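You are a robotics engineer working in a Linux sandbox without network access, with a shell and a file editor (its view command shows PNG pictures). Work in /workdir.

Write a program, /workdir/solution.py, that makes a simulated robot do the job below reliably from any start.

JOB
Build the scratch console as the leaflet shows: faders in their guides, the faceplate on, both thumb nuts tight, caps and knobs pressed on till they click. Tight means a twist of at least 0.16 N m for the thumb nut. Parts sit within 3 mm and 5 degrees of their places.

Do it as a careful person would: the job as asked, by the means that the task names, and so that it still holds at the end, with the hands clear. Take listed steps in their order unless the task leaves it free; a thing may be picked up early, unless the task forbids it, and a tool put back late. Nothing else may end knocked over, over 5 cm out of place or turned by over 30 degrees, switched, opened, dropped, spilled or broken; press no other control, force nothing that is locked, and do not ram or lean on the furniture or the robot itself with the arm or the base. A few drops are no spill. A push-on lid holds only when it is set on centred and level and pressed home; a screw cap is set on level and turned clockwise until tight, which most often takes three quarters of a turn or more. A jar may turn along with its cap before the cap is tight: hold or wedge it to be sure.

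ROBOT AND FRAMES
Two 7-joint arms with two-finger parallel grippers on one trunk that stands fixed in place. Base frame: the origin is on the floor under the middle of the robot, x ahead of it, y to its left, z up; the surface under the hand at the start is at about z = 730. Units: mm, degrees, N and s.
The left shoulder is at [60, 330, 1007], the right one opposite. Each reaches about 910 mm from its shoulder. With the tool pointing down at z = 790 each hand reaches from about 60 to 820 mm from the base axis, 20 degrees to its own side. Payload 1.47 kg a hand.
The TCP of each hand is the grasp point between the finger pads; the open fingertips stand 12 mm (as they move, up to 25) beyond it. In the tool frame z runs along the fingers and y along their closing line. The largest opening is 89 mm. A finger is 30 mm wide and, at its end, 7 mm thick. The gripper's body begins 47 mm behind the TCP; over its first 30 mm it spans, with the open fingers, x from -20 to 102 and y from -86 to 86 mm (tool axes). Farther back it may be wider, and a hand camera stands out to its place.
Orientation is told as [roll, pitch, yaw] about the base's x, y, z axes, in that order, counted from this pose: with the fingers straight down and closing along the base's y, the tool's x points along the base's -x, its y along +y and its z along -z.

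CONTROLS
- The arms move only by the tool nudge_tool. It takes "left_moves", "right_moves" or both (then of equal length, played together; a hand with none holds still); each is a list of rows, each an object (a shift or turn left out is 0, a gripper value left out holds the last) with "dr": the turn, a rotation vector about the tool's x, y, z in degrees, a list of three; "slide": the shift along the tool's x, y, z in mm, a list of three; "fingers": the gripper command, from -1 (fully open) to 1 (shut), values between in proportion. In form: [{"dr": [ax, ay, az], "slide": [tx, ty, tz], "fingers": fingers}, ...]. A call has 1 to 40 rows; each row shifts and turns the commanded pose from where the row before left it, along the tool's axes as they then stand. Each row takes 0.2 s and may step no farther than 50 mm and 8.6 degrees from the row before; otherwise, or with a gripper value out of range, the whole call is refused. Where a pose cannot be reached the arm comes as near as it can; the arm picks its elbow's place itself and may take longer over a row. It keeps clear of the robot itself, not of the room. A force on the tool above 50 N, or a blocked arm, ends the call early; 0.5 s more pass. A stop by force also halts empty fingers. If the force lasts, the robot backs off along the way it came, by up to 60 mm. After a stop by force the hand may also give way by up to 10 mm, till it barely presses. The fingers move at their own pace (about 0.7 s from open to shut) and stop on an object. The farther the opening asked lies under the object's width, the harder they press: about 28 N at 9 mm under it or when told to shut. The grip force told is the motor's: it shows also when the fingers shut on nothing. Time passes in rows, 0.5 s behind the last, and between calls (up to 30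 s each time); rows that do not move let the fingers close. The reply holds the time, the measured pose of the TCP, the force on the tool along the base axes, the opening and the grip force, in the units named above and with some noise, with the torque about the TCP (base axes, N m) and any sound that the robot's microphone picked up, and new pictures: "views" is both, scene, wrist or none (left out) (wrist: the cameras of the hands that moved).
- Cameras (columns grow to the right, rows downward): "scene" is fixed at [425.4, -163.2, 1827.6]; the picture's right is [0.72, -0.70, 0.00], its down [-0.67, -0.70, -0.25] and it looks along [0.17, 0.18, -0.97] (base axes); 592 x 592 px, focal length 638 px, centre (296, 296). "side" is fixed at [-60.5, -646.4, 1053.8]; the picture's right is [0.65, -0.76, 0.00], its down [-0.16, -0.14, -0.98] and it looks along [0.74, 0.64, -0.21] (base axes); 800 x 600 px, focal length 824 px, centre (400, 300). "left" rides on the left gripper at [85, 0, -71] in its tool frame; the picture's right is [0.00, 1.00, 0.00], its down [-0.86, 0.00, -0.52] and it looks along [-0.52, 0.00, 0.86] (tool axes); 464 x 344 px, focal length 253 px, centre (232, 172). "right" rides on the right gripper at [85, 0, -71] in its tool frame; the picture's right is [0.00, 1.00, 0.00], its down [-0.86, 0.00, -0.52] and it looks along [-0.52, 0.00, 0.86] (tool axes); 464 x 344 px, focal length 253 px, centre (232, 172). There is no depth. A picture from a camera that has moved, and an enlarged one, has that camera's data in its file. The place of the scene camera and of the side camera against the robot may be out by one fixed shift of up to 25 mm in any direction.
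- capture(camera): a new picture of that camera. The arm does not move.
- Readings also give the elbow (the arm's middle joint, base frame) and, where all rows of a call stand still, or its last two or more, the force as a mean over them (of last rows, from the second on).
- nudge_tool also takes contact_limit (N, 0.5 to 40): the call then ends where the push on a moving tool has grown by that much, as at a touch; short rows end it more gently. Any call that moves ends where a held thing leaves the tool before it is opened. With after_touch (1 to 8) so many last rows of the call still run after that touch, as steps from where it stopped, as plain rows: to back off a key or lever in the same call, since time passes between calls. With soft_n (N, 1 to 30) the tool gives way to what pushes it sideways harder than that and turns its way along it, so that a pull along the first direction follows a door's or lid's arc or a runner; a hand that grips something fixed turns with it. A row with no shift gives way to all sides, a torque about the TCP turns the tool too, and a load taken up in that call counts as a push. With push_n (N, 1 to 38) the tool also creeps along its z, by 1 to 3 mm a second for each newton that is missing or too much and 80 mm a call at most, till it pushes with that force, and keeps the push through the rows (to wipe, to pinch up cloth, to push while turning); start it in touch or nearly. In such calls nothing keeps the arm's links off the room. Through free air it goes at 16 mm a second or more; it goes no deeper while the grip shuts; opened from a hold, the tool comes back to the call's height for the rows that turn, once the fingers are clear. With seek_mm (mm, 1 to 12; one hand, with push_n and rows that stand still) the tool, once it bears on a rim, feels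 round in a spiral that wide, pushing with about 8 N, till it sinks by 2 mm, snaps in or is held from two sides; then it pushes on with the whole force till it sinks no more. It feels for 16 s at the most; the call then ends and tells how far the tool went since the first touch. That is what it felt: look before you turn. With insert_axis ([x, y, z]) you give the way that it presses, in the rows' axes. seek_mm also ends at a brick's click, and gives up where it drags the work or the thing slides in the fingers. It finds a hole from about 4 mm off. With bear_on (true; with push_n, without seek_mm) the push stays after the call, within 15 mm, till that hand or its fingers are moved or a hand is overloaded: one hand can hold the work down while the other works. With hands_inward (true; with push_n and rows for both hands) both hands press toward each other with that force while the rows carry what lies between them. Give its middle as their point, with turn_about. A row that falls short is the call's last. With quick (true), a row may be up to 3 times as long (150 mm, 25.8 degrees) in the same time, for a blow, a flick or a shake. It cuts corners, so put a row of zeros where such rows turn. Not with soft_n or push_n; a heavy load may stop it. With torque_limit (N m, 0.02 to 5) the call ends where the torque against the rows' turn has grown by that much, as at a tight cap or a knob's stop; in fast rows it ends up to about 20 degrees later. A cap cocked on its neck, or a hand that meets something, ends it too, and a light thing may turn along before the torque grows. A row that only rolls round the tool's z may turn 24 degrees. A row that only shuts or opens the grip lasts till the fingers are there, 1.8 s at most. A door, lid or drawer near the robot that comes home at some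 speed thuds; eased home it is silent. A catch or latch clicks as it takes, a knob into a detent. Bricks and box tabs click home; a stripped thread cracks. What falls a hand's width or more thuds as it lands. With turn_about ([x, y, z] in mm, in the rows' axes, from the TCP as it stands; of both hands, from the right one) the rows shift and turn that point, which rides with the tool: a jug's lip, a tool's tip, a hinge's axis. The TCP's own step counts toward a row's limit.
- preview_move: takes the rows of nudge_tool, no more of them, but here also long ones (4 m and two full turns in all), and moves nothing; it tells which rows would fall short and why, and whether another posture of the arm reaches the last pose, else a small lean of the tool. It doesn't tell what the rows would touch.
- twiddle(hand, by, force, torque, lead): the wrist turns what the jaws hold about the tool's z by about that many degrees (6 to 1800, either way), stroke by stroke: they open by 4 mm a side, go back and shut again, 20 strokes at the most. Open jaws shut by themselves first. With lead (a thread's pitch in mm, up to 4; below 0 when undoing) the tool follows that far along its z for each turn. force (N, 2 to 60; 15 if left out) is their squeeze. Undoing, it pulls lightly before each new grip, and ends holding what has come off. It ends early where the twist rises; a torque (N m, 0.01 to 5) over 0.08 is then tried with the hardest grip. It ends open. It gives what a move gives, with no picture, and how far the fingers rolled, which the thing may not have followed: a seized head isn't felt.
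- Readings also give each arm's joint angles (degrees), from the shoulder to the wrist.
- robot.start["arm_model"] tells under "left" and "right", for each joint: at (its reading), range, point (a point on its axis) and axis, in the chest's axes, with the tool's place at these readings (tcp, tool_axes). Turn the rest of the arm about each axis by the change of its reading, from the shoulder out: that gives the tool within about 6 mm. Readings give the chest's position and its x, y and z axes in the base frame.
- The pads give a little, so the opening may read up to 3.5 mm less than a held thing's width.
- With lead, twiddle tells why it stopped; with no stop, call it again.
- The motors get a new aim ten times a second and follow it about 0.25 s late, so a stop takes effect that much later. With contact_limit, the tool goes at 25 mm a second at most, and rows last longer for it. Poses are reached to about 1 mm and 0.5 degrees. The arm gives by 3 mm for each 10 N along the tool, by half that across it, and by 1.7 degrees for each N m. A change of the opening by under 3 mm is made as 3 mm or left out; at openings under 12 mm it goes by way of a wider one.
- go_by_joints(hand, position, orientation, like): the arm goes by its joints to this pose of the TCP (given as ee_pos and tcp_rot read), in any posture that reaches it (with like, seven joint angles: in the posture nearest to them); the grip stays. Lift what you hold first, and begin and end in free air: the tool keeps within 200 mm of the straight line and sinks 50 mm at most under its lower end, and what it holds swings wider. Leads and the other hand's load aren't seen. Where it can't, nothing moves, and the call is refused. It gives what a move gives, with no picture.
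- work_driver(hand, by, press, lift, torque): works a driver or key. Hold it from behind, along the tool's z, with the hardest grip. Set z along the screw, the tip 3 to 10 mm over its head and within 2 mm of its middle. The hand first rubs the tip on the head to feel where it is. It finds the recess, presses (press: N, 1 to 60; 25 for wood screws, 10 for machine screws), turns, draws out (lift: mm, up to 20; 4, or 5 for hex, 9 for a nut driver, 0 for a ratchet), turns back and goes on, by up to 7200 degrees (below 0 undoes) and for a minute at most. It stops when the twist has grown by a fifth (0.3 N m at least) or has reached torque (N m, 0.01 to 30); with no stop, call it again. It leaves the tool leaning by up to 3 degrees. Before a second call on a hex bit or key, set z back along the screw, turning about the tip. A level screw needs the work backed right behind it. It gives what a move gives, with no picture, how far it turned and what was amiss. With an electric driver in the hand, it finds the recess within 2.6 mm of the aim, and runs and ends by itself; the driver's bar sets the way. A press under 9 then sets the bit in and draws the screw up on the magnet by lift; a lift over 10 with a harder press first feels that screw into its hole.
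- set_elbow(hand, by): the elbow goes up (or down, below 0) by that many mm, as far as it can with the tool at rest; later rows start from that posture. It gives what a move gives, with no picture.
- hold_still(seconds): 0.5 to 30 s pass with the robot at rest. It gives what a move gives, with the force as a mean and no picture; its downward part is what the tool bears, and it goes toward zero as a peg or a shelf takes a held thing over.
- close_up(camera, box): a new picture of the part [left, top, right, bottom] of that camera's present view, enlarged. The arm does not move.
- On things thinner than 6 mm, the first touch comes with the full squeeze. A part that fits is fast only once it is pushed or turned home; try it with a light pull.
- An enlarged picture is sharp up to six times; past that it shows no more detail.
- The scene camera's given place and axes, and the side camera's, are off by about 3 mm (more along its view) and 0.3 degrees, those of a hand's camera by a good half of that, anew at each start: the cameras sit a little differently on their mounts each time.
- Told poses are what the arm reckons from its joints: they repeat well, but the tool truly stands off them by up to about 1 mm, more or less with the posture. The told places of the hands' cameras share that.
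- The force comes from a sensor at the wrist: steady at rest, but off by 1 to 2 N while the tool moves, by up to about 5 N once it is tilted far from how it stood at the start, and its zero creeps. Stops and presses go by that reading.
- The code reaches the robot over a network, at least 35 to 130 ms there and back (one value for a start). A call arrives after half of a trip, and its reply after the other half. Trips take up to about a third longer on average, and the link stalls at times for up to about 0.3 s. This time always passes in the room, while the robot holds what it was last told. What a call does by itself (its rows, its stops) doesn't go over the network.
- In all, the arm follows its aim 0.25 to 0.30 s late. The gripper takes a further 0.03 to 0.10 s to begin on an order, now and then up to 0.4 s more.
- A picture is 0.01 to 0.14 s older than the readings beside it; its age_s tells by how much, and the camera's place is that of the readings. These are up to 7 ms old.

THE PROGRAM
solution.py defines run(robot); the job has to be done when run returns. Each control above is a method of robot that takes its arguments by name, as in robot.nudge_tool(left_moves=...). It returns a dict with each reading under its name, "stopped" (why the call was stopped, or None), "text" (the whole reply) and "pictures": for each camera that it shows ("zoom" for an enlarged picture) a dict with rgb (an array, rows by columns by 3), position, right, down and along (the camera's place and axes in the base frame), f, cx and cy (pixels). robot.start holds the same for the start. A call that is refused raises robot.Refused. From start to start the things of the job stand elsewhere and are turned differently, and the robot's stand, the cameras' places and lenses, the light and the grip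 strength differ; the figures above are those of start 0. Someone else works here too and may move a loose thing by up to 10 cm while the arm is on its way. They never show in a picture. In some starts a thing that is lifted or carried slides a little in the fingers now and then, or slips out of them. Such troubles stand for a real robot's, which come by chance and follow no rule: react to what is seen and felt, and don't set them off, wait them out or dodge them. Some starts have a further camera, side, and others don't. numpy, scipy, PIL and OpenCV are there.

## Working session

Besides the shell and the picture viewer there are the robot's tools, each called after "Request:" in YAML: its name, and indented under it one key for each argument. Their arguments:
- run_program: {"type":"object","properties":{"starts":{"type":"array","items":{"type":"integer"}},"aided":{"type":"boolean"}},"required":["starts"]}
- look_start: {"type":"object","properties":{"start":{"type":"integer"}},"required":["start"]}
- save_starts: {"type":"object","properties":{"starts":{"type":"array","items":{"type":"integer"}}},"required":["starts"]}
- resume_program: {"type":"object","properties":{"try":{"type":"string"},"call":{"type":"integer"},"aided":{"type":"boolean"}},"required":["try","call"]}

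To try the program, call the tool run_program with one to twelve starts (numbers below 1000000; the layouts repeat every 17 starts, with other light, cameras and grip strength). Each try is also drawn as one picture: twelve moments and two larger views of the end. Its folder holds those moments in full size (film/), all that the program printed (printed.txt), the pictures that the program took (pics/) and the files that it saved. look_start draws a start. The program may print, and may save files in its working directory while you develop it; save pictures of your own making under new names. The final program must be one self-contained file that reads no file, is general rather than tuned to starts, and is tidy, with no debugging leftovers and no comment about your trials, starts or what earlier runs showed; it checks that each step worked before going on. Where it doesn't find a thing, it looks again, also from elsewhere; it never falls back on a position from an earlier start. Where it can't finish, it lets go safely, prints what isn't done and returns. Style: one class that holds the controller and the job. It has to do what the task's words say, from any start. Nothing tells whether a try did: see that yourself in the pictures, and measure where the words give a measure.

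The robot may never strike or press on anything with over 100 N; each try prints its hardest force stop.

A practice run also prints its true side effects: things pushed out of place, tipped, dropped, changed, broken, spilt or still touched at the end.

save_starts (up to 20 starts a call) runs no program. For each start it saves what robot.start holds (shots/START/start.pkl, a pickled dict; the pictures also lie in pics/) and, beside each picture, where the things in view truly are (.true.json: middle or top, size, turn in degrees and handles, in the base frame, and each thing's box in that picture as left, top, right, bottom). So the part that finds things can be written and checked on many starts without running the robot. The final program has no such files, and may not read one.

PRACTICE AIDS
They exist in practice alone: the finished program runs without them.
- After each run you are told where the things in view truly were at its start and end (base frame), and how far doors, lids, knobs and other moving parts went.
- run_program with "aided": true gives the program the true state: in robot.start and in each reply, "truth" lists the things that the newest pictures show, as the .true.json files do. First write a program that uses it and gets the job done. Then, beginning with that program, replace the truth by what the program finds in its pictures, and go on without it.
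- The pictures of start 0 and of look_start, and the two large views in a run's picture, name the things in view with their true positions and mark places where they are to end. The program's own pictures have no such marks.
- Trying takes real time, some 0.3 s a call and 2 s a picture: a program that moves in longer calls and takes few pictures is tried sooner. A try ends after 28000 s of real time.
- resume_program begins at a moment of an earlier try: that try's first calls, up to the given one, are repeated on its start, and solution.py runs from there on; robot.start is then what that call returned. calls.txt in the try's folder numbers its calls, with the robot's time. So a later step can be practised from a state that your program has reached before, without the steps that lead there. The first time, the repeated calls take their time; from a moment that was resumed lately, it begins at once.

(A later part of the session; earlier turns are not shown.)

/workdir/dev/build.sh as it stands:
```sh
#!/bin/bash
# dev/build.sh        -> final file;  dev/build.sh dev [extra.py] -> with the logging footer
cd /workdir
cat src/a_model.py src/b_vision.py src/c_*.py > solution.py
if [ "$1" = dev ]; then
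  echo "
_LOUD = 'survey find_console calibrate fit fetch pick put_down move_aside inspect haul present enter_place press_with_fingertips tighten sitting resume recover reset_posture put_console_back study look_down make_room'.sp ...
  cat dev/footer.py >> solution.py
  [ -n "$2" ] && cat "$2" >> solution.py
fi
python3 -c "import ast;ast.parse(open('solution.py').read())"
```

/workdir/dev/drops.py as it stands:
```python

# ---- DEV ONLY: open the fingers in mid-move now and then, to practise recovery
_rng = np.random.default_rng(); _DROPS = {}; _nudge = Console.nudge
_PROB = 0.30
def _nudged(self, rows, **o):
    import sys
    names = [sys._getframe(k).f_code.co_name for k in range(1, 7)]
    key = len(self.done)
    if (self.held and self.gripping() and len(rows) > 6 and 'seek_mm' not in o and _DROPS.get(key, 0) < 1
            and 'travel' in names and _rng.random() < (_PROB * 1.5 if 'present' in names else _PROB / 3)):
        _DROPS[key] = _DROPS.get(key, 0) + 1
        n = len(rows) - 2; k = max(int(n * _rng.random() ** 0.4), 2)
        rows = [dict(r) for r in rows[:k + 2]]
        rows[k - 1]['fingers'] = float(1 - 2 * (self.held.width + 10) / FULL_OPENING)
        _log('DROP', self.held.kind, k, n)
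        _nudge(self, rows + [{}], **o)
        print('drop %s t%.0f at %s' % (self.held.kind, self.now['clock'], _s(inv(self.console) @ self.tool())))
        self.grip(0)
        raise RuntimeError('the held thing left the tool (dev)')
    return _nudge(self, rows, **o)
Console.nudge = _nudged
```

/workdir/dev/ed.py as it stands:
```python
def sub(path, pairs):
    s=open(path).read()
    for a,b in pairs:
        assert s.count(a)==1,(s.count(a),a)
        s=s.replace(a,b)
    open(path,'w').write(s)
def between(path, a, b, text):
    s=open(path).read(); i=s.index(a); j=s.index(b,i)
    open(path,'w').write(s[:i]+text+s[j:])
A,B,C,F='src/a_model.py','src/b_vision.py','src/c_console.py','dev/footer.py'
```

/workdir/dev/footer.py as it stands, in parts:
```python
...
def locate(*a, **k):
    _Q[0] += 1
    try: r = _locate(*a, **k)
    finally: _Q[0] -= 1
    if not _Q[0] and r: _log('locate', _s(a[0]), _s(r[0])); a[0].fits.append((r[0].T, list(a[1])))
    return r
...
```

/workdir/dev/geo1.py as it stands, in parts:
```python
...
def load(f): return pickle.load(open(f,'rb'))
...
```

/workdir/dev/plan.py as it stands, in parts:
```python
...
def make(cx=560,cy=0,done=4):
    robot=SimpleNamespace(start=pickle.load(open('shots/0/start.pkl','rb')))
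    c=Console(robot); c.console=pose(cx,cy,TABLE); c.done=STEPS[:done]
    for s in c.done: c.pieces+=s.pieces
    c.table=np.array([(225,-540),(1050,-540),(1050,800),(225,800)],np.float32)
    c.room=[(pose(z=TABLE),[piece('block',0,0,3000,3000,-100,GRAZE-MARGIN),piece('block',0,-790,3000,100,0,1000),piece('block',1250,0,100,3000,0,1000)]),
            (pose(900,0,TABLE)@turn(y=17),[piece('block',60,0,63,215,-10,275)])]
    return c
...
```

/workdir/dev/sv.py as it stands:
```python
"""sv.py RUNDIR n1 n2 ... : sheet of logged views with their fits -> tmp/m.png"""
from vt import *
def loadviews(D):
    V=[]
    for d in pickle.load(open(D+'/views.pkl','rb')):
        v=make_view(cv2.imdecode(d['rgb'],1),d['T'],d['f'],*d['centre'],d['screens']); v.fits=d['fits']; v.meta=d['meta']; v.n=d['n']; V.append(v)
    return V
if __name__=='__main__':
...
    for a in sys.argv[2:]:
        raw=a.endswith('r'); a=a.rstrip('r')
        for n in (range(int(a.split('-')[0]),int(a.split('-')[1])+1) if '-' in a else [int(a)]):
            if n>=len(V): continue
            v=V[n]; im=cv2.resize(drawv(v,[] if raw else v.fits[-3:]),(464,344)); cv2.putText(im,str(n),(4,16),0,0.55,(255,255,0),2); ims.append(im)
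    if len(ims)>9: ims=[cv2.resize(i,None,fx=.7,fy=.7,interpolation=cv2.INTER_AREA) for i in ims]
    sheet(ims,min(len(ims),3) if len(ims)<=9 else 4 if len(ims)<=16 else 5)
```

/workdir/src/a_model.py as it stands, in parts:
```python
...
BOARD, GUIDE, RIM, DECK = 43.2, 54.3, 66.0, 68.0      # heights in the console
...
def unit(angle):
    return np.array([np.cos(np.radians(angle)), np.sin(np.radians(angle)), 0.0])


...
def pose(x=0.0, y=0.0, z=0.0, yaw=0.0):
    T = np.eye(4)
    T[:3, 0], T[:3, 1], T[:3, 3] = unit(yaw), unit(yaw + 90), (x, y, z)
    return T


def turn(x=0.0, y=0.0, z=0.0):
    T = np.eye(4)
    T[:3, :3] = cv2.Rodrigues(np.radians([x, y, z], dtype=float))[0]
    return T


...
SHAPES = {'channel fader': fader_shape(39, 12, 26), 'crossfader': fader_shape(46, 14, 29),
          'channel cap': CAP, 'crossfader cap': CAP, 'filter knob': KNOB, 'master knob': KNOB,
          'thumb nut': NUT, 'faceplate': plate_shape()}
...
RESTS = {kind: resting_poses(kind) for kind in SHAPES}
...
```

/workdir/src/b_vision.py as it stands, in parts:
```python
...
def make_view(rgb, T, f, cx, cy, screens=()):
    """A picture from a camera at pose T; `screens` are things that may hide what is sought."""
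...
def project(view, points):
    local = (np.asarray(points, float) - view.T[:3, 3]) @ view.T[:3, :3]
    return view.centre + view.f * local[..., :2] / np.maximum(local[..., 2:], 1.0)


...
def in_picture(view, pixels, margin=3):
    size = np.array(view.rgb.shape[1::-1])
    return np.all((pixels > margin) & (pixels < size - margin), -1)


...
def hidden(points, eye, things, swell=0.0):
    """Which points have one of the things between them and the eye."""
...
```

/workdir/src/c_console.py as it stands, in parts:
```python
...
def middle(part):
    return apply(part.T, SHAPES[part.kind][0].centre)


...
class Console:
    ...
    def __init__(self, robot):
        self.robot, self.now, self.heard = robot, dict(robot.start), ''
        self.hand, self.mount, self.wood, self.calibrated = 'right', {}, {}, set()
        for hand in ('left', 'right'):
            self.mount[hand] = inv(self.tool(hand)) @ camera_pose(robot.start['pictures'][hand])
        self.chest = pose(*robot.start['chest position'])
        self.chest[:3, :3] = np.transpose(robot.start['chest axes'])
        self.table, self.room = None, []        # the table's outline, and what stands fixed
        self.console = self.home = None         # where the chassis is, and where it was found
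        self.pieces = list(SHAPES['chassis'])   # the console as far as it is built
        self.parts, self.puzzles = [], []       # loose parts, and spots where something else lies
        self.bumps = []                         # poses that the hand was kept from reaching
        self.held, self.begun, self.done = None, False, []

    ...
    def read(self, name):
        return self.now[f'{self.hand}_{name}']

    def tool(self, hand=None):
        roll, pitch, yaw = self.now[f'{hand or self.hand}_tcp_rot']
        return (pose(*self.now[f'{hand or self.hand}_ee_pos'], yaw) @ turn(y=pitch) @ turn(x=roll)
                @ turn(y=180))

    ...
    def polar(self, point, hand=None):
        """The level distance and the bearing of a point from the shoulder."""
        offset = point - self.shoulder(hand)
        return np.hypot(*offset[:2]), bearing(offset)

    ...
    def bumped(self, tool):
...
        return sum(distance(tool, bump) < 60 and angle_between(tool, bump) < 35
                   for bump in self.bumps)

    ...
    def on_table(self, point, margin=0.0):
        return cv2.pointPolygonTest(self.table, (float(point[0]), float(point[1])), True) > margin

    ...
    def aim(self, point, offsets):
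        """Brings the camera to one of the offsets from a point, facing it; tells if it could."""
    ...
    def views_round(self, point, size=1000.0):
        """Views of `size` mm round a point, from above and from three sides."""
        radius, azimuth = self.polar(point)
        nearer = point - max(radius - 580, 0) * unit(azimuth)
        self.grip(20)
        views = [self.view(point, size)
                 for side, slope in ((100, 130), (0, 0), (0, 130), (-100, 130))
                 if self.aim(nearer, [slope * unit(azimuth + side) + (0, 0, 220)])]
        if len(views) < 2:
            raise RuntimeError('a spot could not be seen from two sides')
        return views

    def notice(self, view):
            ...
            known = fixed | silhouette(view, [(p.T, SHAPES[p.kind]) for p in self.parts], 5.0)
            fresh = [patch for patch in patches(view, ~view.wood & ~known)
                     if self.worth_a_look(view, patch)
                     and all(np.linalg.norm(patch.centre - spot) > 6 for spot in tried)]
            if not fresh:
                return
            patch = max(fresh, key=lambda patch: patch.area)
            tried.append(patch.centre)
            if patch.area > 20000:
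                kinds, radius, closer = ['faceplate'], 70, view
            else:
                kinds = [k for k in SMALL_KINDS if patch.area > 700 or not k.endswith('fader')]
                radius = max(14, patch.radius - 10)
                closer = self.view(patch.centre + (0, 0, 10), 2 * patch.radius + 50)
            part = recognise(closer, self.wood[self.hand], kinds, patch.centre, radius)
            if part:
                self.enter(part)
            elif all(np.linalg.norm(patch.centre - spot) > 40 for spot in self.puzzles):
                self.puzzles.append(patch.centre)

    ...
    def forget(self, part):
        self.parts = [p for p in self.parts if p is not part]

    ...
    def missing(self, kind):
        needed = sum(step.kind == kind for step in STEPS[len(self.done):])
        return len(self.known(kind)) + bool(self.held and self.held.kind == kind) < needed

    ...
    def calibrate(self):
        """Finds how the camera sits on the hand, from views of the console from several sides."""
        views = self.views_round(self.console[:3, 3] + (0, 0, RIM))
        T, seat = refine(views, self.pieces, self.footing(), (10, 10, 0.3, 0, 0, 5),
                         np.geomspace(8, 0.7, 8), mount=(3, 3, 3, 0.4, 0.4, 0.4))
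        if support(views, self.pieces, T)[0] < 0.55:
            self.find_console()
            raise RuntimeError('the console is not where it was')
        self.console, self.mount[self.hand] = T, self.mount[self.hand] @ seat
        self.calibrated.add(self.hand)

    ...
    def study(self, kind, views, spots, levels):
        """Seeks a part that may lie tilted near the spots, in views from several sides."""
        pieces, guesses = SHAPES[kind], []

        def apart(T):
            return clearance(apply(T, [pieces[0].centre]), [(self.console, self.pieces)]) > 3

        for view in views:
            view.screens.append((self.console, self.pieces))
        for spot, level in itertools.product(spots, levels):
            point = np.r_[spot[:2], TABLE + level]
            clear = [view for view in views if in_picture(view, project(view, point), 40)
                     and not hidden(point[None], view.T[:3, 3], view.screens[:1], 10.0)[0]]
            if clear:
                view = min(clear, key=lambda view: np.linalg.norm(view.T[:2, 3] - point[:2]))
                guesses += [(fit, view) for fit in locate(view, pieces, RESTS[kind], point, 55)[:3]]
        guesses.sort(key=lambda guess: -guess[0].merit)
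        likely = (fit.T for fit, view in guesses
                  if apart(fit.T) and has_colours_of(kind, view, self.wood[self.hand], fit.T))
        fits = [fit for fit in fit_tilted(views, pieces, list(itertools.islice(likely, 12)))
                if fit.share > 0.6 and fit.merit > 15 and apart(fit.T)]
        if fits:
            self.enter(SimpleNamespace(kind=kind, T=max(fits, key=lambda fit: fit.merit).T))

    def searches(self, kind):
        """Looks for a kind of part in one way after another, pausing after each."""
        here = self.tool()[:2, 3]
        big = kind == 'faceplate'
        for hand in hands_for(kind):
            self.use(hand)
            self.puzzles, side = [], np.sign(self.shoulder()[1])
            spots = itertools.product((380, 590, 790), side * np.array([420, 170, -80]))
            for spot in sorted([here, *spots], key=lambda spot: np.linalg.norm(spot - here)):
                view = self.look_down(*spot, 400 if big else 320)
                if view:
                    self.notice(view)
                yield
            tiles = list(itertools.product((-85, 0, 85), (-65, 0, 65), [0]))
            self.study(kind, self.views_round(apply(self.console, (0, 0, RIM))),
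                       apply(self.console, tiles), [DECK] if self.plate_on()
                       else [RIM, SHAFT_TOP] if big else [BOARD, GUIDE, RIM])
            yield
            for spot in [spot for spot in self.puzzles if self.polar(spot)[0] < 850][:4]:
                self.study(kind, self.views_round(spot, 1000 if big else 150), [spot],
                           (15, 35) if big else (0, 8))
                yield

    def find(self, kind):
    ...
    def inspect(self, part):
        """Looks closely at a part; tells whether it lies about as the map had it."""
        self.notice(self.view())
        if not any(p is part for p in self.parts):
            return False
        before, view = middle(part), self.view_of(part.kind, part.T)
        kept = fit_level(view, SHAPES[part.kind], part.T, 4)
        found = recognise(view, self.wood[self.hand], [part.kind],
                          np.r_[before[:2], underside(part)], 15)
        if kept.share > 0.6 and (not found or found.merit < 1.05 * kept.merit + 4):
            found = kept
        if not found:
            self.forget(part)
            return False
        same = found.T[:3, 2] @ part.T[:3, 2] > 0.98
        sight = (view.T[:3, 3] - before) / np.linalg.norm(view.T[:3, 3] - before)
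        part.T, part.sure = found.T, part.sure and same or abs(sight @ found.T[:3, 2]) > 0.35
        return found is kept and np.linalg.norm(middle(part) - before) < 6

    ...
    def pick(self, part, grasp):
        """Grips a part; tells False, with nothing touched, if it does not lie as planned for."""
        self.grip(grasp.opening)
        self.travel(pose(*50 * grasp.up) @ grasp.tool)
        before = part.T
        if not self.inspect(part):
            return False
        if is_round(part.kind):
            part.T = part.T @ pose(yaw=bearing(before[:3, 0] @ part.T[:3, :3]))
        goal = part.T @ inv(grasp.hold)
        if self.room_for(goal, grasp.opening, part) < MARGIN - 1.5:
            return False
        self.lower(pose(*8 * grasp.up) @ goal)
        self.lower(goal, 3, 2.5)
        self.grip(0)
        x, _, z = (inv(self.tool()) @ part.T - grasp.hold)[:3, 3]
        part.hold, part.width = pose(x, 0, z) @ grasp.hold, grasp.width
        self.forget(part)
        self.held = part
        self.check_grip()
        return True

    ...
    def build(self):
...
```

```bash
cd /workdir; python3 dev/sv.py 017_start15 82r 85r 86r 95r 96r 97r 98r 99r 100r; python3 - <<'E'
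import sys; sys.argv=['x']
import pickle
V=pickle.load(open('runs/017_start15/views.pkl','rb'))
for i in (84,86,96,99):
    print(i,[ (t.get('name'),t.get('middle'),t.get('turn')) for t in (V[i]['meta']['truth'] or []) if 'plate' in str(t.get('name'))])
print(V[86]['meta']['console'][:3,3])
E
n=$(grep -n 'DROP faceplate' runs/017_start15/log.txt | cut -d: -f1); m=$(grep -n 'fit thumb nut' runs/017_start15/log.txt | head -1 | cut -d: -f1); sed -n "$n,${m}p" runs/017_start15/log.txt | grep -vE 'look_down|travel|locate|grip |height' | sed 's/^ *//' | cut -c1-150 | tail -52
```

```text
84 [('faceplate', None, None)]
86 [('faceplate', None, None)]
96 [('faceplate', None, None)]
99 [('faceplate', None, None)]
[519.93385859  47.49747933 729.62348002]
support (view162) <519.9 47.6 800.1 x-1 t4> 0.30 802
support (view162) <520.1 48.1 811.1 x-0> 0.28 963
support (view162) <520.8 47.5 814.5 x0> 0.24 935
resume -> False 
fetch faceplate 
recognise view163 [589.6 198.5 730. ] 70 -> None
recognise view164 [ 97.7 138.8 730. ] 70 -> None
recognise view164 [596.7 185.7 730. ] 70 -> None
recognise view165 [582.6 176.9 730. ] 70 -> None
recognise view166 [ 130.4 -219.   730. ] 70 -> None
recognise view168 [137.9 273.2 730. ] 70 -> None
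recognise view168 [505.2 708.3 730. ] 70 -> None
recognise view169 [555.4 701.1 730. ] 70 -> None
recognise view169 [588.7 176.3 730. ] 70 -> None
recognise view172 [766.7 709.9 730. ] 70 -> None
study faceplate (view173,view174,view175,view176) array (66.00,86.00) 
tilted (view173,view174,view175,view176) <431.9 92.3 820.6 x177 t3> 0.27/-715
tilted (view173,view174,view175,view176) <400.1 123.3 819.3 x-90 t4> 0.21/-714
tilted (view173,view174,view175,view176) <495.0 73.2 793.7 x-91> 0.31/-677
reset_posture 
swing <445.8 44.5 990.0 x-37> @<445.7 45.0 990.0 x-37> F[-0.6 -0.5  0.2] o20.0 t941 [ 28   1   8 112   0  67   0]
study faceplate (view177,view178,view179,view180) ([589.6 198.5 730. ]) (15,35) 
tilted (view177,view178,view179,view180) <562.2 192.8 733.1 x177 t3> 0.27/-694
tilted (view177,view178,view179,view180) <563.5 197.0 756.9 x-1 t16> 0.35/-527
tilted (view177,view178,view179,view180) <568.5 201.8 771.2 x-1 t24> 0.93/1577
find -> faceplate<568.5 201.8 771.2 x-1 t24> cpu21.5
placing -> <0.0 0.0 66.0 x0> 
fitting_grasp -> grasp(<568.6 214.3 798.8 x-1 t24> w30 o44) 
pick faceplate<568.5 201.8 771.2 x-1 t24> grasp(<568.6 214.3 798.8 x-1 t24> w30 o44) 
inspect faceplate<568.5 201.8 771.2 x-1 t24> 
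support (view182) <568.6 201.9 771.2 x-1 t24> 0.87 913
recognise view182 [568.5 202.2 729.7] 15 -> None
inspect -> True 
feel <568.7 217.6 806.1 x-1 t24> 5.00 -> False @<569.2 218.1 806.8 x-1 t24> F[-0.7 -0.2  0.5] o43.9 t969
feel <568.7 214.3 798.8 x-1 t24> 3 -> False @<568.5 214.5 799.1 x-1 t25> F[-0.7 -0.5  0.5] o43.9 t971
pick -> True 
feel <568.1 214.0 814.0 x-1 t25> 5 11 -> False @<568.4 213.9 813.9 x-1 t25> F[-0.8 -0.4 -3.2] o29.9 t974
present faceplate 
placing -> <0.0 0.0 66.0 x0> 
check_hold -> True 
support (view183) <519.6 47.5 843.1 x-0> 0.93 494
feel <519.1 47.6 855.9 x-1> 5.00 -> False @<519.6 47.3 856.1 x-1> F[-0.5 -0.6 -3.1] o29.9 t979
feel <519.1 47.6 848.9 x-1> 3 -> False @<518.6 47.6 848.9 x-1> F[-0.4 -0.4 -3. ] o29.9 t981
feel <519.1 47.6 824.9 x-1> 1.50 3 -> True @<519.2 47.7 826.4 x-1> F[-0.7 -0.2 -2.1] o29.9 t985
enter_place faceplate 
>> call 491 [] @<519.4 47.4 826.3 x-1> F[-0.9 -0.6  2.8] o29.9 t986
>> call 492 [] @<519.4 47.4 826.3 x-1> F[-3.   0.9  6.7] o29.9 t987
>> call 493 [] @<519.2 47.6 826.3 x-1> F[-0.4 -0.6 -2.1] o29.9 t988
sitting faceplate (0) 
support (view184) <520.0 47.7 796.0 x-1> 0.97 881
sitting -> faceplate<520.0 47.7 796.0 x-1> 
fit thumb nut 
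```

View /workdir/tmp/m.png

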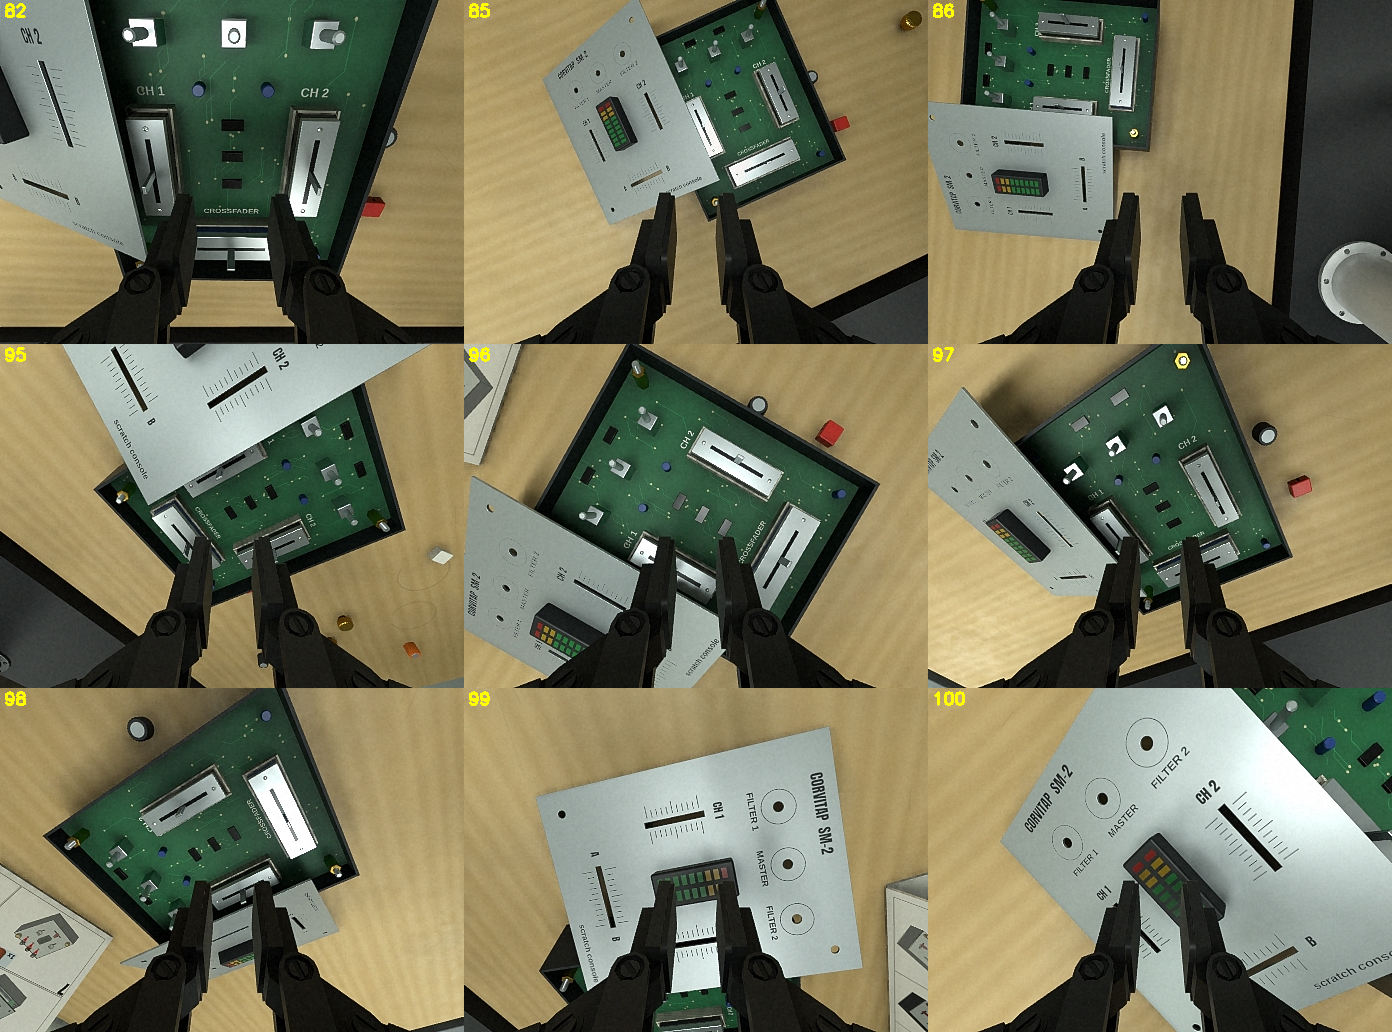

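```bash
cd /workdir; grep -A190 'DROP thumb nut' runs/017_start13/log.txt | tail -116 | grep -vE 'support|travel|grip |feel' | sed 's/^ *//' | cut -c1-170 | head -64; cat dev/sv.py
```

```text
pick -> True 
put_down <553.6 -181.4 757.9 x77> 
check_hold -> True 
find -> thumb nut<603.8 -114.9 730.0 x0> 0.83/58 
fitting_grasp -> None 
move_aside thumb nut<603.8 -114.9 730.0 x0> 0.83/58 
moving_plan -> (grasp(<602.2 -125.8 757.0 x82> w25 o33),<427.3 -235.7 757.0 x76>) cpu1.4
pick thumb nut<603.8 -114.9 730.0 x0> 0.83/58 grasp(<602.2 -125.8 757.0 x82> w25 o33) 
inspect thumb nut<603.8 -114.9 730.0 x0> 0.83/58 
recognise view100 [ 603.8 -114.9  730. ] 15 -> None
FORGET thumb nut<603.8 -114.9 730.0 x0> 0.83/58 by inspect view 100
inspect -> False 
pick -> False 
look_down 602.60 -126.20 320 
look_down -> view101 
recognise view102 [ 603.1 -111.5  730. ] 14 -> thumb nut<603.1 -115.3 730.0 x0> 0.93/65
find -> thumb nut<603.1 -115.3 730.0 x0> 0.93/65 cpu1.9
fitting_grasp -> None 
move_aside thumb nut<603.1 -115.3 730.0 x0> 0.93/65 
moving_plan -> (grasp(<601.5 -126.1 757.0 x82> w25 o33),<427.3 -235.7 757.0 x76>) cpu1.4
pick thumb nut<603.1 -115.3 730.0 x0> 0.93/65 grasp(<601.5 -126.1 757.0 x82> w25 o33) 
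inspect thumb nut<603.1 -115.3 730.0 x0> 0.93/65 
recognise view104 [ 603.1 -115.3  730. ] 15 -> None
FORGET thumb nut<603.1 -115.3 730.0 x0> 0.93/65 by inspect view 104
inspect -> False 
pick -> False 
look_down 601.40 -125.90 320 
look_down -> view105 
recognise view106 [ 605.5 -108.9  730. ] 14 -> thumb nut<603.4 -115.1 730.0 x0> 0.92/62
find -> thumb nut<603.4 -115.1 730.0 x0> 0.92/62 cpu2.0
fitting_grasp -> None 
move_aside thumb nut<603.4 -115.1 730.0 x0> 0.92/62 
moving_plan -> (grasp(<601.7 -126.0 757.0 x82> w25 o33),<427.3 -235.7 757.0 x76>) cpu1.5
pick thumb nut<603.4 -115.1 730.0 x0> 0.92/62 grasp(<601.7 -126.0 757.0 x82> w25 o33) 
inspect thumb nut<603.4 -115.1 730.0 x0> 0.92/62 
recognise view108 [ 603.4 -115.1  730. ] 15 -> None
FORGET thumb nut<603.4 -115.1 730.0 x0> 0.92/62 by inspect view 108
inspect -> False 
pick -> False 
look_down 601.60 -126.90 320 
look_down -> view109 
recognise view110 [ 605.1 -113.6  730. ] 14 -> thumb nut<603.2 -115.0 730.0 x0> 0.93/64
find -> thumb nut<603.2 -115.0 730.0 x0> 0.93/64 cpu2.1
fitting_grasp -> None 
move_aside thumb nut<603.2 -115.0 730.0 x0> 0.93/64 
moving_plan -> (grasp(<601.6 -125.9 757.0 x82> w25 o33),<427.3 -235.7 757.0 x76>) cpu1.5
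pick thumb nut<603.2 -115.0 730.0 x0> 0.93/64 grasp(<601.6 -125.9 757.0 x82> w25 o33) 
inspect thumb nut<603.2 -115.0 730.0 x0> 0.93/64 
recognise view112 [ 603.2 -115.   730. ] 15 -> None
FORGET thumb nut<603.2 -115.0 730.0 x0> 0.93/64 by inspect view 112
inspect -> False 
pick -> False 
look_down 602.30 -126.30 320 
look_down -> view113 
recognise view114 [ 604.7 -111.3  730. ] 14 -> thumb nut<603.2 -115.1 730.0 x0> 0.91/62
find -> thumb nut<603.2 -115.1 730.0 x0> 0.91/62 cpu1.9
fitting_grasp -> None 
move_aside thumb nut<603.2 -115.1 730.0 x0> 0.91/62 
moving_plan -> (grasp(<601.6 -126.0 757.0 x82> w25 o33),<427.3 -235.7 757.0 x76>) cpu1.5
pick thumb nut<603.2 -115.1 730.0 x0> 0.91/62 grasp(<601.6 -126.0 757.0 x82> w25 o33) 
inspect thumb nut<603.2 -115.1 730.0 x0> 0.91/62 
recognise view116 [ 603.2 -115.1  730. ] 15 -> None
FORGET thumb nut<603.2 -115.1 730.0 x0> 0.91/62 by inspect view 116
inspect -> False 
"""sv.py RUNDIR n1 n2 ... : sheet of logged views with their fits -> tmp/m.png"""
from vt import *
def loadviews(D):
    V=[]
    for d in pickle.load(open(D+'/views.pkl','rb')):
        v=make_view(cv2.imdecode(d['rgb'],1),d['T'],d['f'],*d['centre'],d['screens']); v.fits=d['fits']; v.meta=d['meta']; v.n=d['n']; V.append(v)
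    return V
if __name__=='__main__':
    D=sorted(glob.glob('runs/%s*'%sys.argv[1]))[0]; V=loadviews(D); ims=[]
    for a in sys.argv[2:]:
        raw=a.endswith('r'); a=a.rstrip('r')
        for n in (range(int(a.split('-')[0]),int(a.split('-')[1])+1) if '-' in a else [int(a)]):
            if n>=len(V): continue
            v=V[n]; im=cv2.resize(drawv(v,[] if raw else v.fits[-3:]),(464,344)); cv2.putText(im,str(n),(4,16),0,0.55,(255,255,0),2); ims.append(im)
    if len(ims)>9: ims=[cv2.resize(i,None,fx=.7,fy=.7,interpolation=cv2.INTER_AREA) for i in ims]
    sheet(ims,min(len(ims),3) if len(ims)<=9 else 4 if len(ims)<=16 else 5)
```

```bash
cd /workdir; python3 dev/sv.py 017_start13 98 99 100 101 102 104
```

```text
(no output)
```

View /workdir/tmp/m.png

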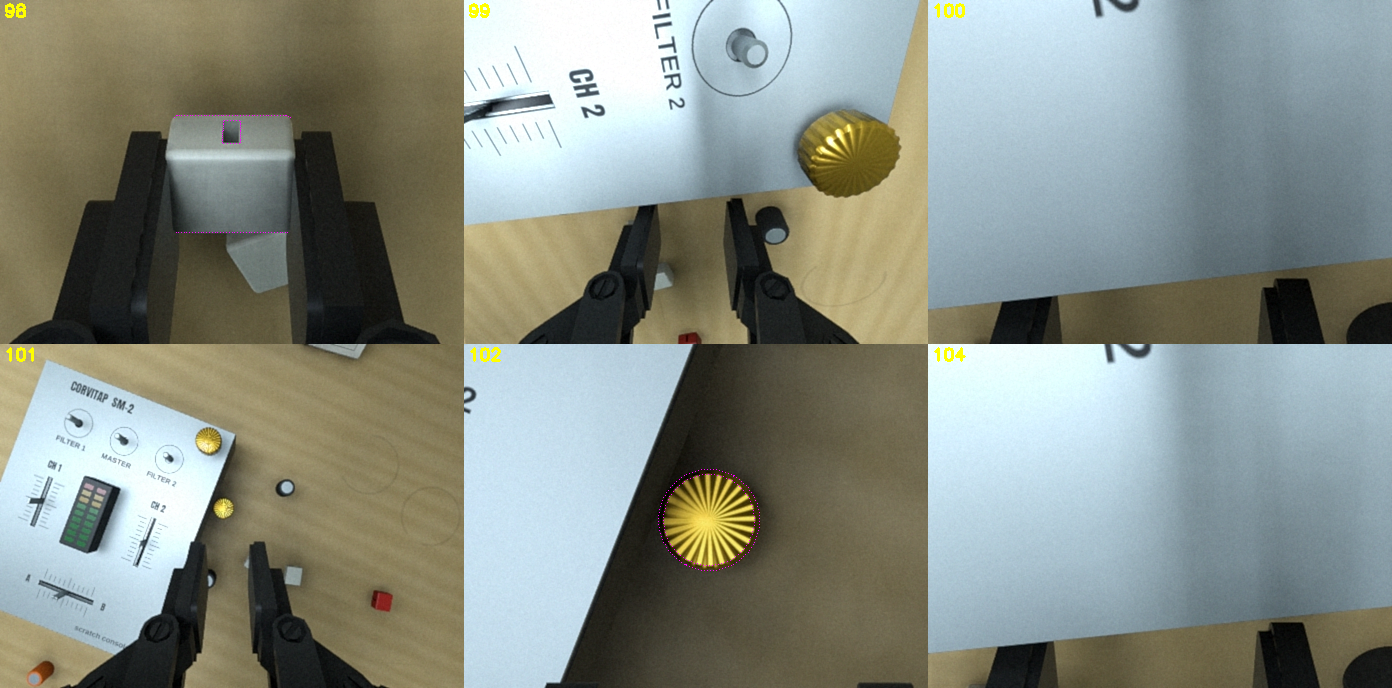

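```bash
cd /workdir; for s in 17 37; do n=$(grep -n 'DROP faceplate' runs/017_start$s/log.txt | cut -d: -f1); m=$(grep -n 'fit thumb nut' runs/017_start$s/log.txt | head -1 | cut -d: -f1); sed -n "$n,${m}p" runs/017_start$s/log.txt | grep -vE 'look_down|travel|locate|grip |height|support|feel|>>' | sed 's/^ *//' | cut -c1-150 | head -30; echo; done; cat dev/vt.py | head -30
```

```text
DROP faceplate 7 16
recover 
fit faceplate 
resume faceplate 
sitting faceplate [ 0.   6.7 13.3 20. ] 
resume -> False 
fetch faceplate 
recognise view119 [649.2 290.5 730. ] 70 -> faceplate<656.0 295.7 729.5 x-75> 0.97/609
find -> faceplate<656.0 295.7 729.5 x-75> 0.97/609 
placing -> <0.0 0.0 66.0 x0> 
fitting_grasp -> grasp(<656.0 295.7 759.8 x-75> w30 o44) 
pick faceplate<656.0 295.7 729.5 x-75> 0.97/609 grasp(<656.0 295.7 759.8 x-75> w30 o44) 
inspect faceplate<656.0 295.7 729.5 x-75> 0.97/609 
recognise view121 [656.  295.7 729.5] 15 -> faceplate<656.1 294.8 730.9 x-75> 0.94/407
inspect -> True 
pick -> True 
present faceplate 
placing -> <0.0 0.0 66.0 x0> 
check_hold -> True 
enter_place faceplate 
sitting faceplate (0) 
sitting -> faceplate<511.5 49.1 796.6 x-1> 
fit thumb nut 

DROP faceplate 12 25
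recover 
fit faceplate 
resume faceplate 
sitting faceplate [ 0.   6.7 13.3 20. ] 
resume -> False 
fetch faceplate 
reset_posture 
swing <479.5 97.0 990.0 x-29> @<479.8 97.2 990.0 x-29> F[ 0.4  0.  -0.7] o19.9 t600 [ 19   1  10 112   0  67   0]
recognise view107 [546.5 231.3 730. ] 70 -> faceplate<548.3 235.3 730.8 x91> 0.97/624
find -> faceplate<548.3 235.3 730.8 x91> 0.97/624 
placing -> <0.0 0.0 66.0 x0> 
fitting_grasp -> grasp(<548.3 235.3 761.1 x-89> w30 o44) 
pick faceplate<548.3 235.3 730.8 x91> 0.97/624 grasp(<548.3 235.3 761.1 x-89> w30 o44) 
inspect faceplate<548.3 235.3 730.8 x91> 0.97/624 
recognise view109 [548.3 235.3 730.8] 15 -> faceplate<547.2 235.1 730.4 x91> 0.91/343
inspect -> True 
pick -> True 
present faceplate 
placing -> <0.0 0.0 66.0 x0> 
check_hold -> True 
enter_place faceplate 
sitting faceplate (0) 
sitting -> faceplate<552.7 -2.7 796.7 x-1> 
fit thumb nut 

import sys, pickle, json, time, glob
sys.path.insert(0,'dev')
exec(open('src/a_model.py').read()+open('src/b_vision.py').read())
from PIL import Image
np.set_printoptions(suppress=True,linewidth=170,precision=2)
R0=np.diag([-1.,1,-1])
def loadv(f,h='right'):
    p=pickle.load(open(f,'rb')); T=np.eye(4); T[:3,:3]=np.stack([p['right'],p['down'],p['along']],1); T[:3,3]=p['position']
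    rd=p['readings']; G=np.eye(4); G[:3,:3]=Rotation.from_euler('xyz',rd[h+'_tcp_rot'],degrees=True).as_matrix()@R0; G[:3,3]=rd[h+'_ee_pos']
    v=make_view(p['rgb'],T,p['f'],p['cx'],p['cy'],[(G,gripper_shape(rd[h+'_opening']))]); v.tool=G; v.readings=rd; return v
def drawv(v,things,sc=1):
    im=cv2.resize(v.rgb.astype(np.uint8),None,fx=sc,fy=sc,interpolation=cv2.INTER_CUBIC)
    for T,pieces in things:
        P,_=edges(pieces,T,v,3*grain(v,T)/sc)
        for a,b in project(v,P)*sc:
            if 0<=a<im.shape[1] and 0<=b<im.shape[0]: im[int(b),int(a)]=(255,0,255)
    return im
def sheet(ims,cols,out='tmp/m.png'):
    ims=list(ims)
    while len(ims)%cols: ims.append(ims[0]*0)
    Image.fromarray(np.vstack([np.hstack(ims[i:i+cols]) for i in range(0,len(ims),cols)])).save(out)
KIND={'channel fader cap':'channel cap','console chassis':'chassis'}
```

```bash
cd /workdir; python3 - <<'E'
import sys; sys.path.insert(0,'dev')
from ed import *
sub(C,[("""        pieces, guesses = SHAPES[kind], []

        def apart(T):""","""        pieces, rests, guesses = SHAPES[kind], RESTS[kind], []
        if kind == 'faceplate':
            rests = rests + [(turn(*22 * unit(side)[:2]), 360) for side in range(0, 360, 90)]

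        def apart(T):"""),
("""            clear = [view for view in views if in_picture(view, project(view, point), 40)
                     and not hidden(point[None], view.T[:3, 3], view.screens[:1], 10.0)[0]]
            if clear:
                view = min(clear, key=lambda view: np.linalg.norm(view.T[:2, 3] - point[:2]))
                guesses += [(fit, view) for fit in locate(view, pieces, RESTS[kind], point, 55)[:3]]
""","""            view = min(views, key=lambda view: (
                not in_picture(view, project(view, point), 40),
                hidden(point[None], view.T[:3, 3], view.screens[:1], 10.0)[0],
                np.linalg.norm(view.T[:2, 3] - point[:2])))
            guesses += [(fit, view) for fit in locate(view, pieces, rests, point, 55)[:3]]
"""),
("""            for spot in [spot for spot in self.puzzles if self.polar(spot)[0] < 850][:4]:
                self.study(kind, self.views_round(spot, 1000 if big else 150), [spot],
                           (15, 35) if big else (0, 8))
                yield
""","""            for spot in self.puzzles[:5]:
                self.study(kind, self.views_round(spot, 1000 if big else 150), [spot],
                           (15, 38) if big else (0, 8))
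                yield
"""),
("""        views = [self.view(point, size)
                 for side, slope in ((100, 130), (0, 0), (0, 130), (-100, 130))
                 if self.aim(nearer, [slope * unit(azimuth + side) + (0, 0, 220)])]
        if len(views) < 2:
            raise RuntimeError('a spot could not be seen from two sides')
        return views
""","""        return [self.view(point, size)
                for side, slope in ((100, 130), (0, 0), (0, 130), (-100, 130))
                if self.aim(nearer, [slope * unit(azimuth + side) + (0, 0, 220)])]
"""),
("""        views = self.views_round(self.console[:3, 3] + (0, 0, RIM))
""","""        views = self.views_round(self.console[:3, 3] + (0, 0, RIM))
        if len(views) < 2:
            raise RuntimeError('the console could not be seen from two sides')
"""),
("""        pieces, rests, guesses = SHAPES[kind], RESTS[kind], []
""","""        if len(views) < 2:
            return
        pieces, rests, guesses = SHAPES[kind], RESTS[kind], []
"""),
("""        if patch.area > 20000:
            return (self.missing('faceplate') and patch.area < 90000 and slant < 1
                    and (self.hand == 'left' or self.table is not None))
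        return (patch.whole and 150 < patch.area < 7000 and patch.radius < 90 and slant < 0.9
                and (self.table is None or self.on_table(patch.centre)))
""","""        if self.table is not None and not self.on_table(patch.centre):
            return False
        if patch.area > 20000:
            return (self.missing('faceplate') and patch.area < 90000 and slant < 1
                    and (self.hand == 'left' or self.table is not None))
        return patch.whole and 150 < patch.area < 7000 and patch.radius < 90 and slant < 0.9
"""),
("""        if not found:
            self.forget(part)
            return False
        same =""","""        if not found:
            self.forget(part)
            self.bumps.append(self.tool())
            return False
        same ="""),
("""        before = part.T
        if not self.inspect(part):
            return False
""","""        before, eye = part.T, (self.tool() @ self.mount[self.hand])[:3, 3]
        unseen = hidden(middle(part)[None] + (0, 0, 6), eye, [(self.console, self.pieces)], 2.0)[0]
        if not unseen and not self.inspect(part):
            return False
"""),
("# poses that the hand was kept from reaching","# poses that the hand has tried in vain"),
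('"""How often the hand has failed to get to about this pose."""','"""How often the hand has tried about this pose in vain."""'),
])
E
cat > dev/tstudy.py <<'E'
import sys,pickle,time
sys.path.insert(0,'dev')
exec(open('dev/plan.py').read().split("if __name__")[0])
def loadviews(D):
    V=[]
    for d in pickle.load(open(D+'/views.pkl','rb')):
        v=make_view(cv2.imdecode(d['rgb'],1),d['T'],d['f'],*d['centre'],d['screens'][:1]); v.meta=d['meta']; V.append(v)
    return V
V=loadviews('runs/017_start15')
for idx,spot in (((99,103),(589.8,198.9)),((125,129),(589.3,197.6)),((99,103),(590,178)),((99,103),(540,230)),((95,99),(520,112))):
    vs=V[idx[0]:idx[1]]
    for v in vs: v.screens=v.screens[:1]
    c=make(done=3); c.console=vs[0].meta['console']; c.hand='left'; c.wood={'left':vs[0].meta['wood']}
    t=time.time(); c.study('faceplate',vs,[np.r_[spot,730]],(15,38))
    print(idx,spot,[(p.T[:3,3],p.T[2,2]) for p in c.parts],'%.1f'%(time.time()-t))
E
python3 dev/tstudy.py; python3 - <<'E'
import pickle
V=pickle.load(open('/workdir/runs/017_start15/views.pkl','rb')); print(V[99]['meta']['table'].min(0),V[99]['meta']['table'].max(0), V[99]['meta']['table'].tolist())
E
```

```text
(99, 103) (589.8, 198.9) [(array([568.8, 201.7, 771. ]), np.float64(0.9112465382600061))] 12.1
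(125, 129) (589.3, 197.6) [(array([568.8, 201.8, 771.1]), np.float64(0.9110575860631542))] 12.5
(99, 103) (590, 178) [(array([568.8, 201.7, 771. ]), np.float64(0.9112403619764278))] 12.1
(99, 103) (540, 230) [(array([568.8, 201.7, 771. ]), np.float64(0.9112468634583302))] 12.5
(95, 99) (520, 112) [] 2.6
[ 192. -576.] [996. 676.] [[828.0, 676.0], [920.0, 236.0], [996.0, -304.0], [996.0, -488.0], [992.0, -576.0], [220.0, -576.0], [192.0, -572.0], [192.0, 304.0], [340.0, 676.0]]
```

```bash
cd /workdir; cat runs/01[5-7]_*/log.txt | grep -o "heard: [a-z, ]*" | sort | uniq -c; grep -h -A3 'tighten' runs/016_*/log.txt | grep '>>' | sed 's/^ *//' | cut -c1-330 | head -14; grep -h -B1 -A12 'press_with_fingertips' runs/01[5-7]_*/log.txt | head -40 | cut -c1-160
```

```text
    102 heard: snap
      9 heard: thud
>> call 211 ['fingers rolled: 1070.0', 'strokes: 7'] @<656.6 -83.8 832.4 x-152> F[ 0.1 -0.3 -0.2] o37.4 t460
>> call 212 ['fingers rolled: 900.0', 'strokes: 6'] @<655.9 -84.1 829.2 x-152> F[ 0.4  0.  -0.2] o37.1 t520
>> call 213 ['fingers rolled: 212.0', 'strokes: 4', 'stopped: the twist at the wrist rose to the torque asked for'] @<656.3 -83.9 828.4 x43> F[ 0.6 -0.7 -0.4] o36.8 t553
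>> call 232 ['fingers rolled: 1080.0', 'strokes: 7'] @<448.9 79.5 831.1 x-137> F[ 0.6 -0.3 -0.2] o36.0 t644
>> call 233 ['fingers rolled: 900.0', 'strokes: 6'] @<449.6 80.2 829.2 x-137> F[ 0.8 -0.1 -0.6] o36.0 t705
>> call 234 ['fingers rolled: 183.0', 'strokes: 4', 'stopped: the twist at the wrist rose to the torque asked for'] @<450.1 80.1 828.3 x17> F[ 0.4 -0.2 -0.6] o36.0 t738
>> call 217 ['fingers rolled: 1070.0', 'strokes: 7'] @<685.0 -130.9 833.9 x-152> F[0.5 0.7 0.5] o37.2 t519
>> call 218 ['fingers rolled: 900.0', 'strokes: 6'] @<684.5 -131.4 832.3 x-152> F[0.1 0.4 0.6] o36.1 t579
>> call 219 ['fingers rolled: 205.0', 'strokes: 4', 'stopped: the twist at the wrist rose to the torque asked for'] @<685.3 -130.9 831.7 x-4> F[0.5 0.3 0.6] o36.1 t612
>> call 237 ['fingers rolled: 1080.0', 'strokes: 7'] @<475.5 29.5 832.9 x-139> F[0.9 0.8 0.6] o37.2 t701
>> call 238 ['fingers rolled: 910.0', 'strokes: 6'] @<475.4 29.2 830.8 x-149> F[0.4 0.3 1.2] o37.2 t762
>> call 239 ['fingers rolled: 182.0', 'strokes: 4', 'stopped: the twist at the wrist rose to the torque asked for'] @<475.7 29.3 830.2 x10> F[0.3 0.6 0.9] o36.1 t795
>> call 218 ['fingers rolled: 1070.0', 'strokes: 7'] @<687.4 -132.3 832.5 x-151 t2> F[ 0.5 -0.5 -0.2] o36.0 t485
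>> call 219 ['fingers rolled: 900.0', 'strokes: 6'] @<687.5 -132.3 829.5 x-151> F[ 0.7 -0.6 -0.4] o36.0 t545
  grip 30.00 -> None @<574.3 -106.7 833.3 x-1> F[-0.2  0.3  0.3] o30.3 t992
  press_with_fingertips channel cap 
    grip 0 -> None @<574.4 -106.7 878.9 x-1> F[-0.1  0.3  0.4] o0.0 t995
    travel <575.4 -107.0 866.2 x-1> @<575.9 -106.8 865.9 x-1> F[-0.4  0.4  0.4] o0.0 t997 [ 23  24   0 103   0  54  24]
    feel <575.4 -107.0 844.2 x-1> 2 -> True @<575.7 -107.2 846.7 x-1> F[-0.2  0.3  0.9] o0.0 t1000
    >> call 360 ['heard: snap'] @<576.0 -107.0 846.6 x-1> F[-1.3 -0.1  3.8] o0.0 t1002
    >> call 361 [] @<575.9 -107.1 846.7 x-1> F[-0.2  0.2  0.9] o0.0 t1003
    grip 36 -> None @<576.1 -106.8 866.6 x-1> F[-0.4  0.4  0.5] o36.0 t1006
  sitting channel cap (0) 
    support (view111) <575.8 -106.6 803.5 x-1> 0.94 142
  sitting -> channel cap<575.8 -106.6 803.5 x-1> 
fit crossfader cap 
  fetch crossfader cap 
    find -> crossfader cap<469.6 -424.2 736.1 x99 t90> 0.97/55 
```

```bash
cd /workdir; sed -i 's/^_PROB = 0.30/_PROB = 0.40/' dev/drops.py; dev/build.sh dev dev/drops.py; python3 -c "import solution"
```

```text
(no output)
```

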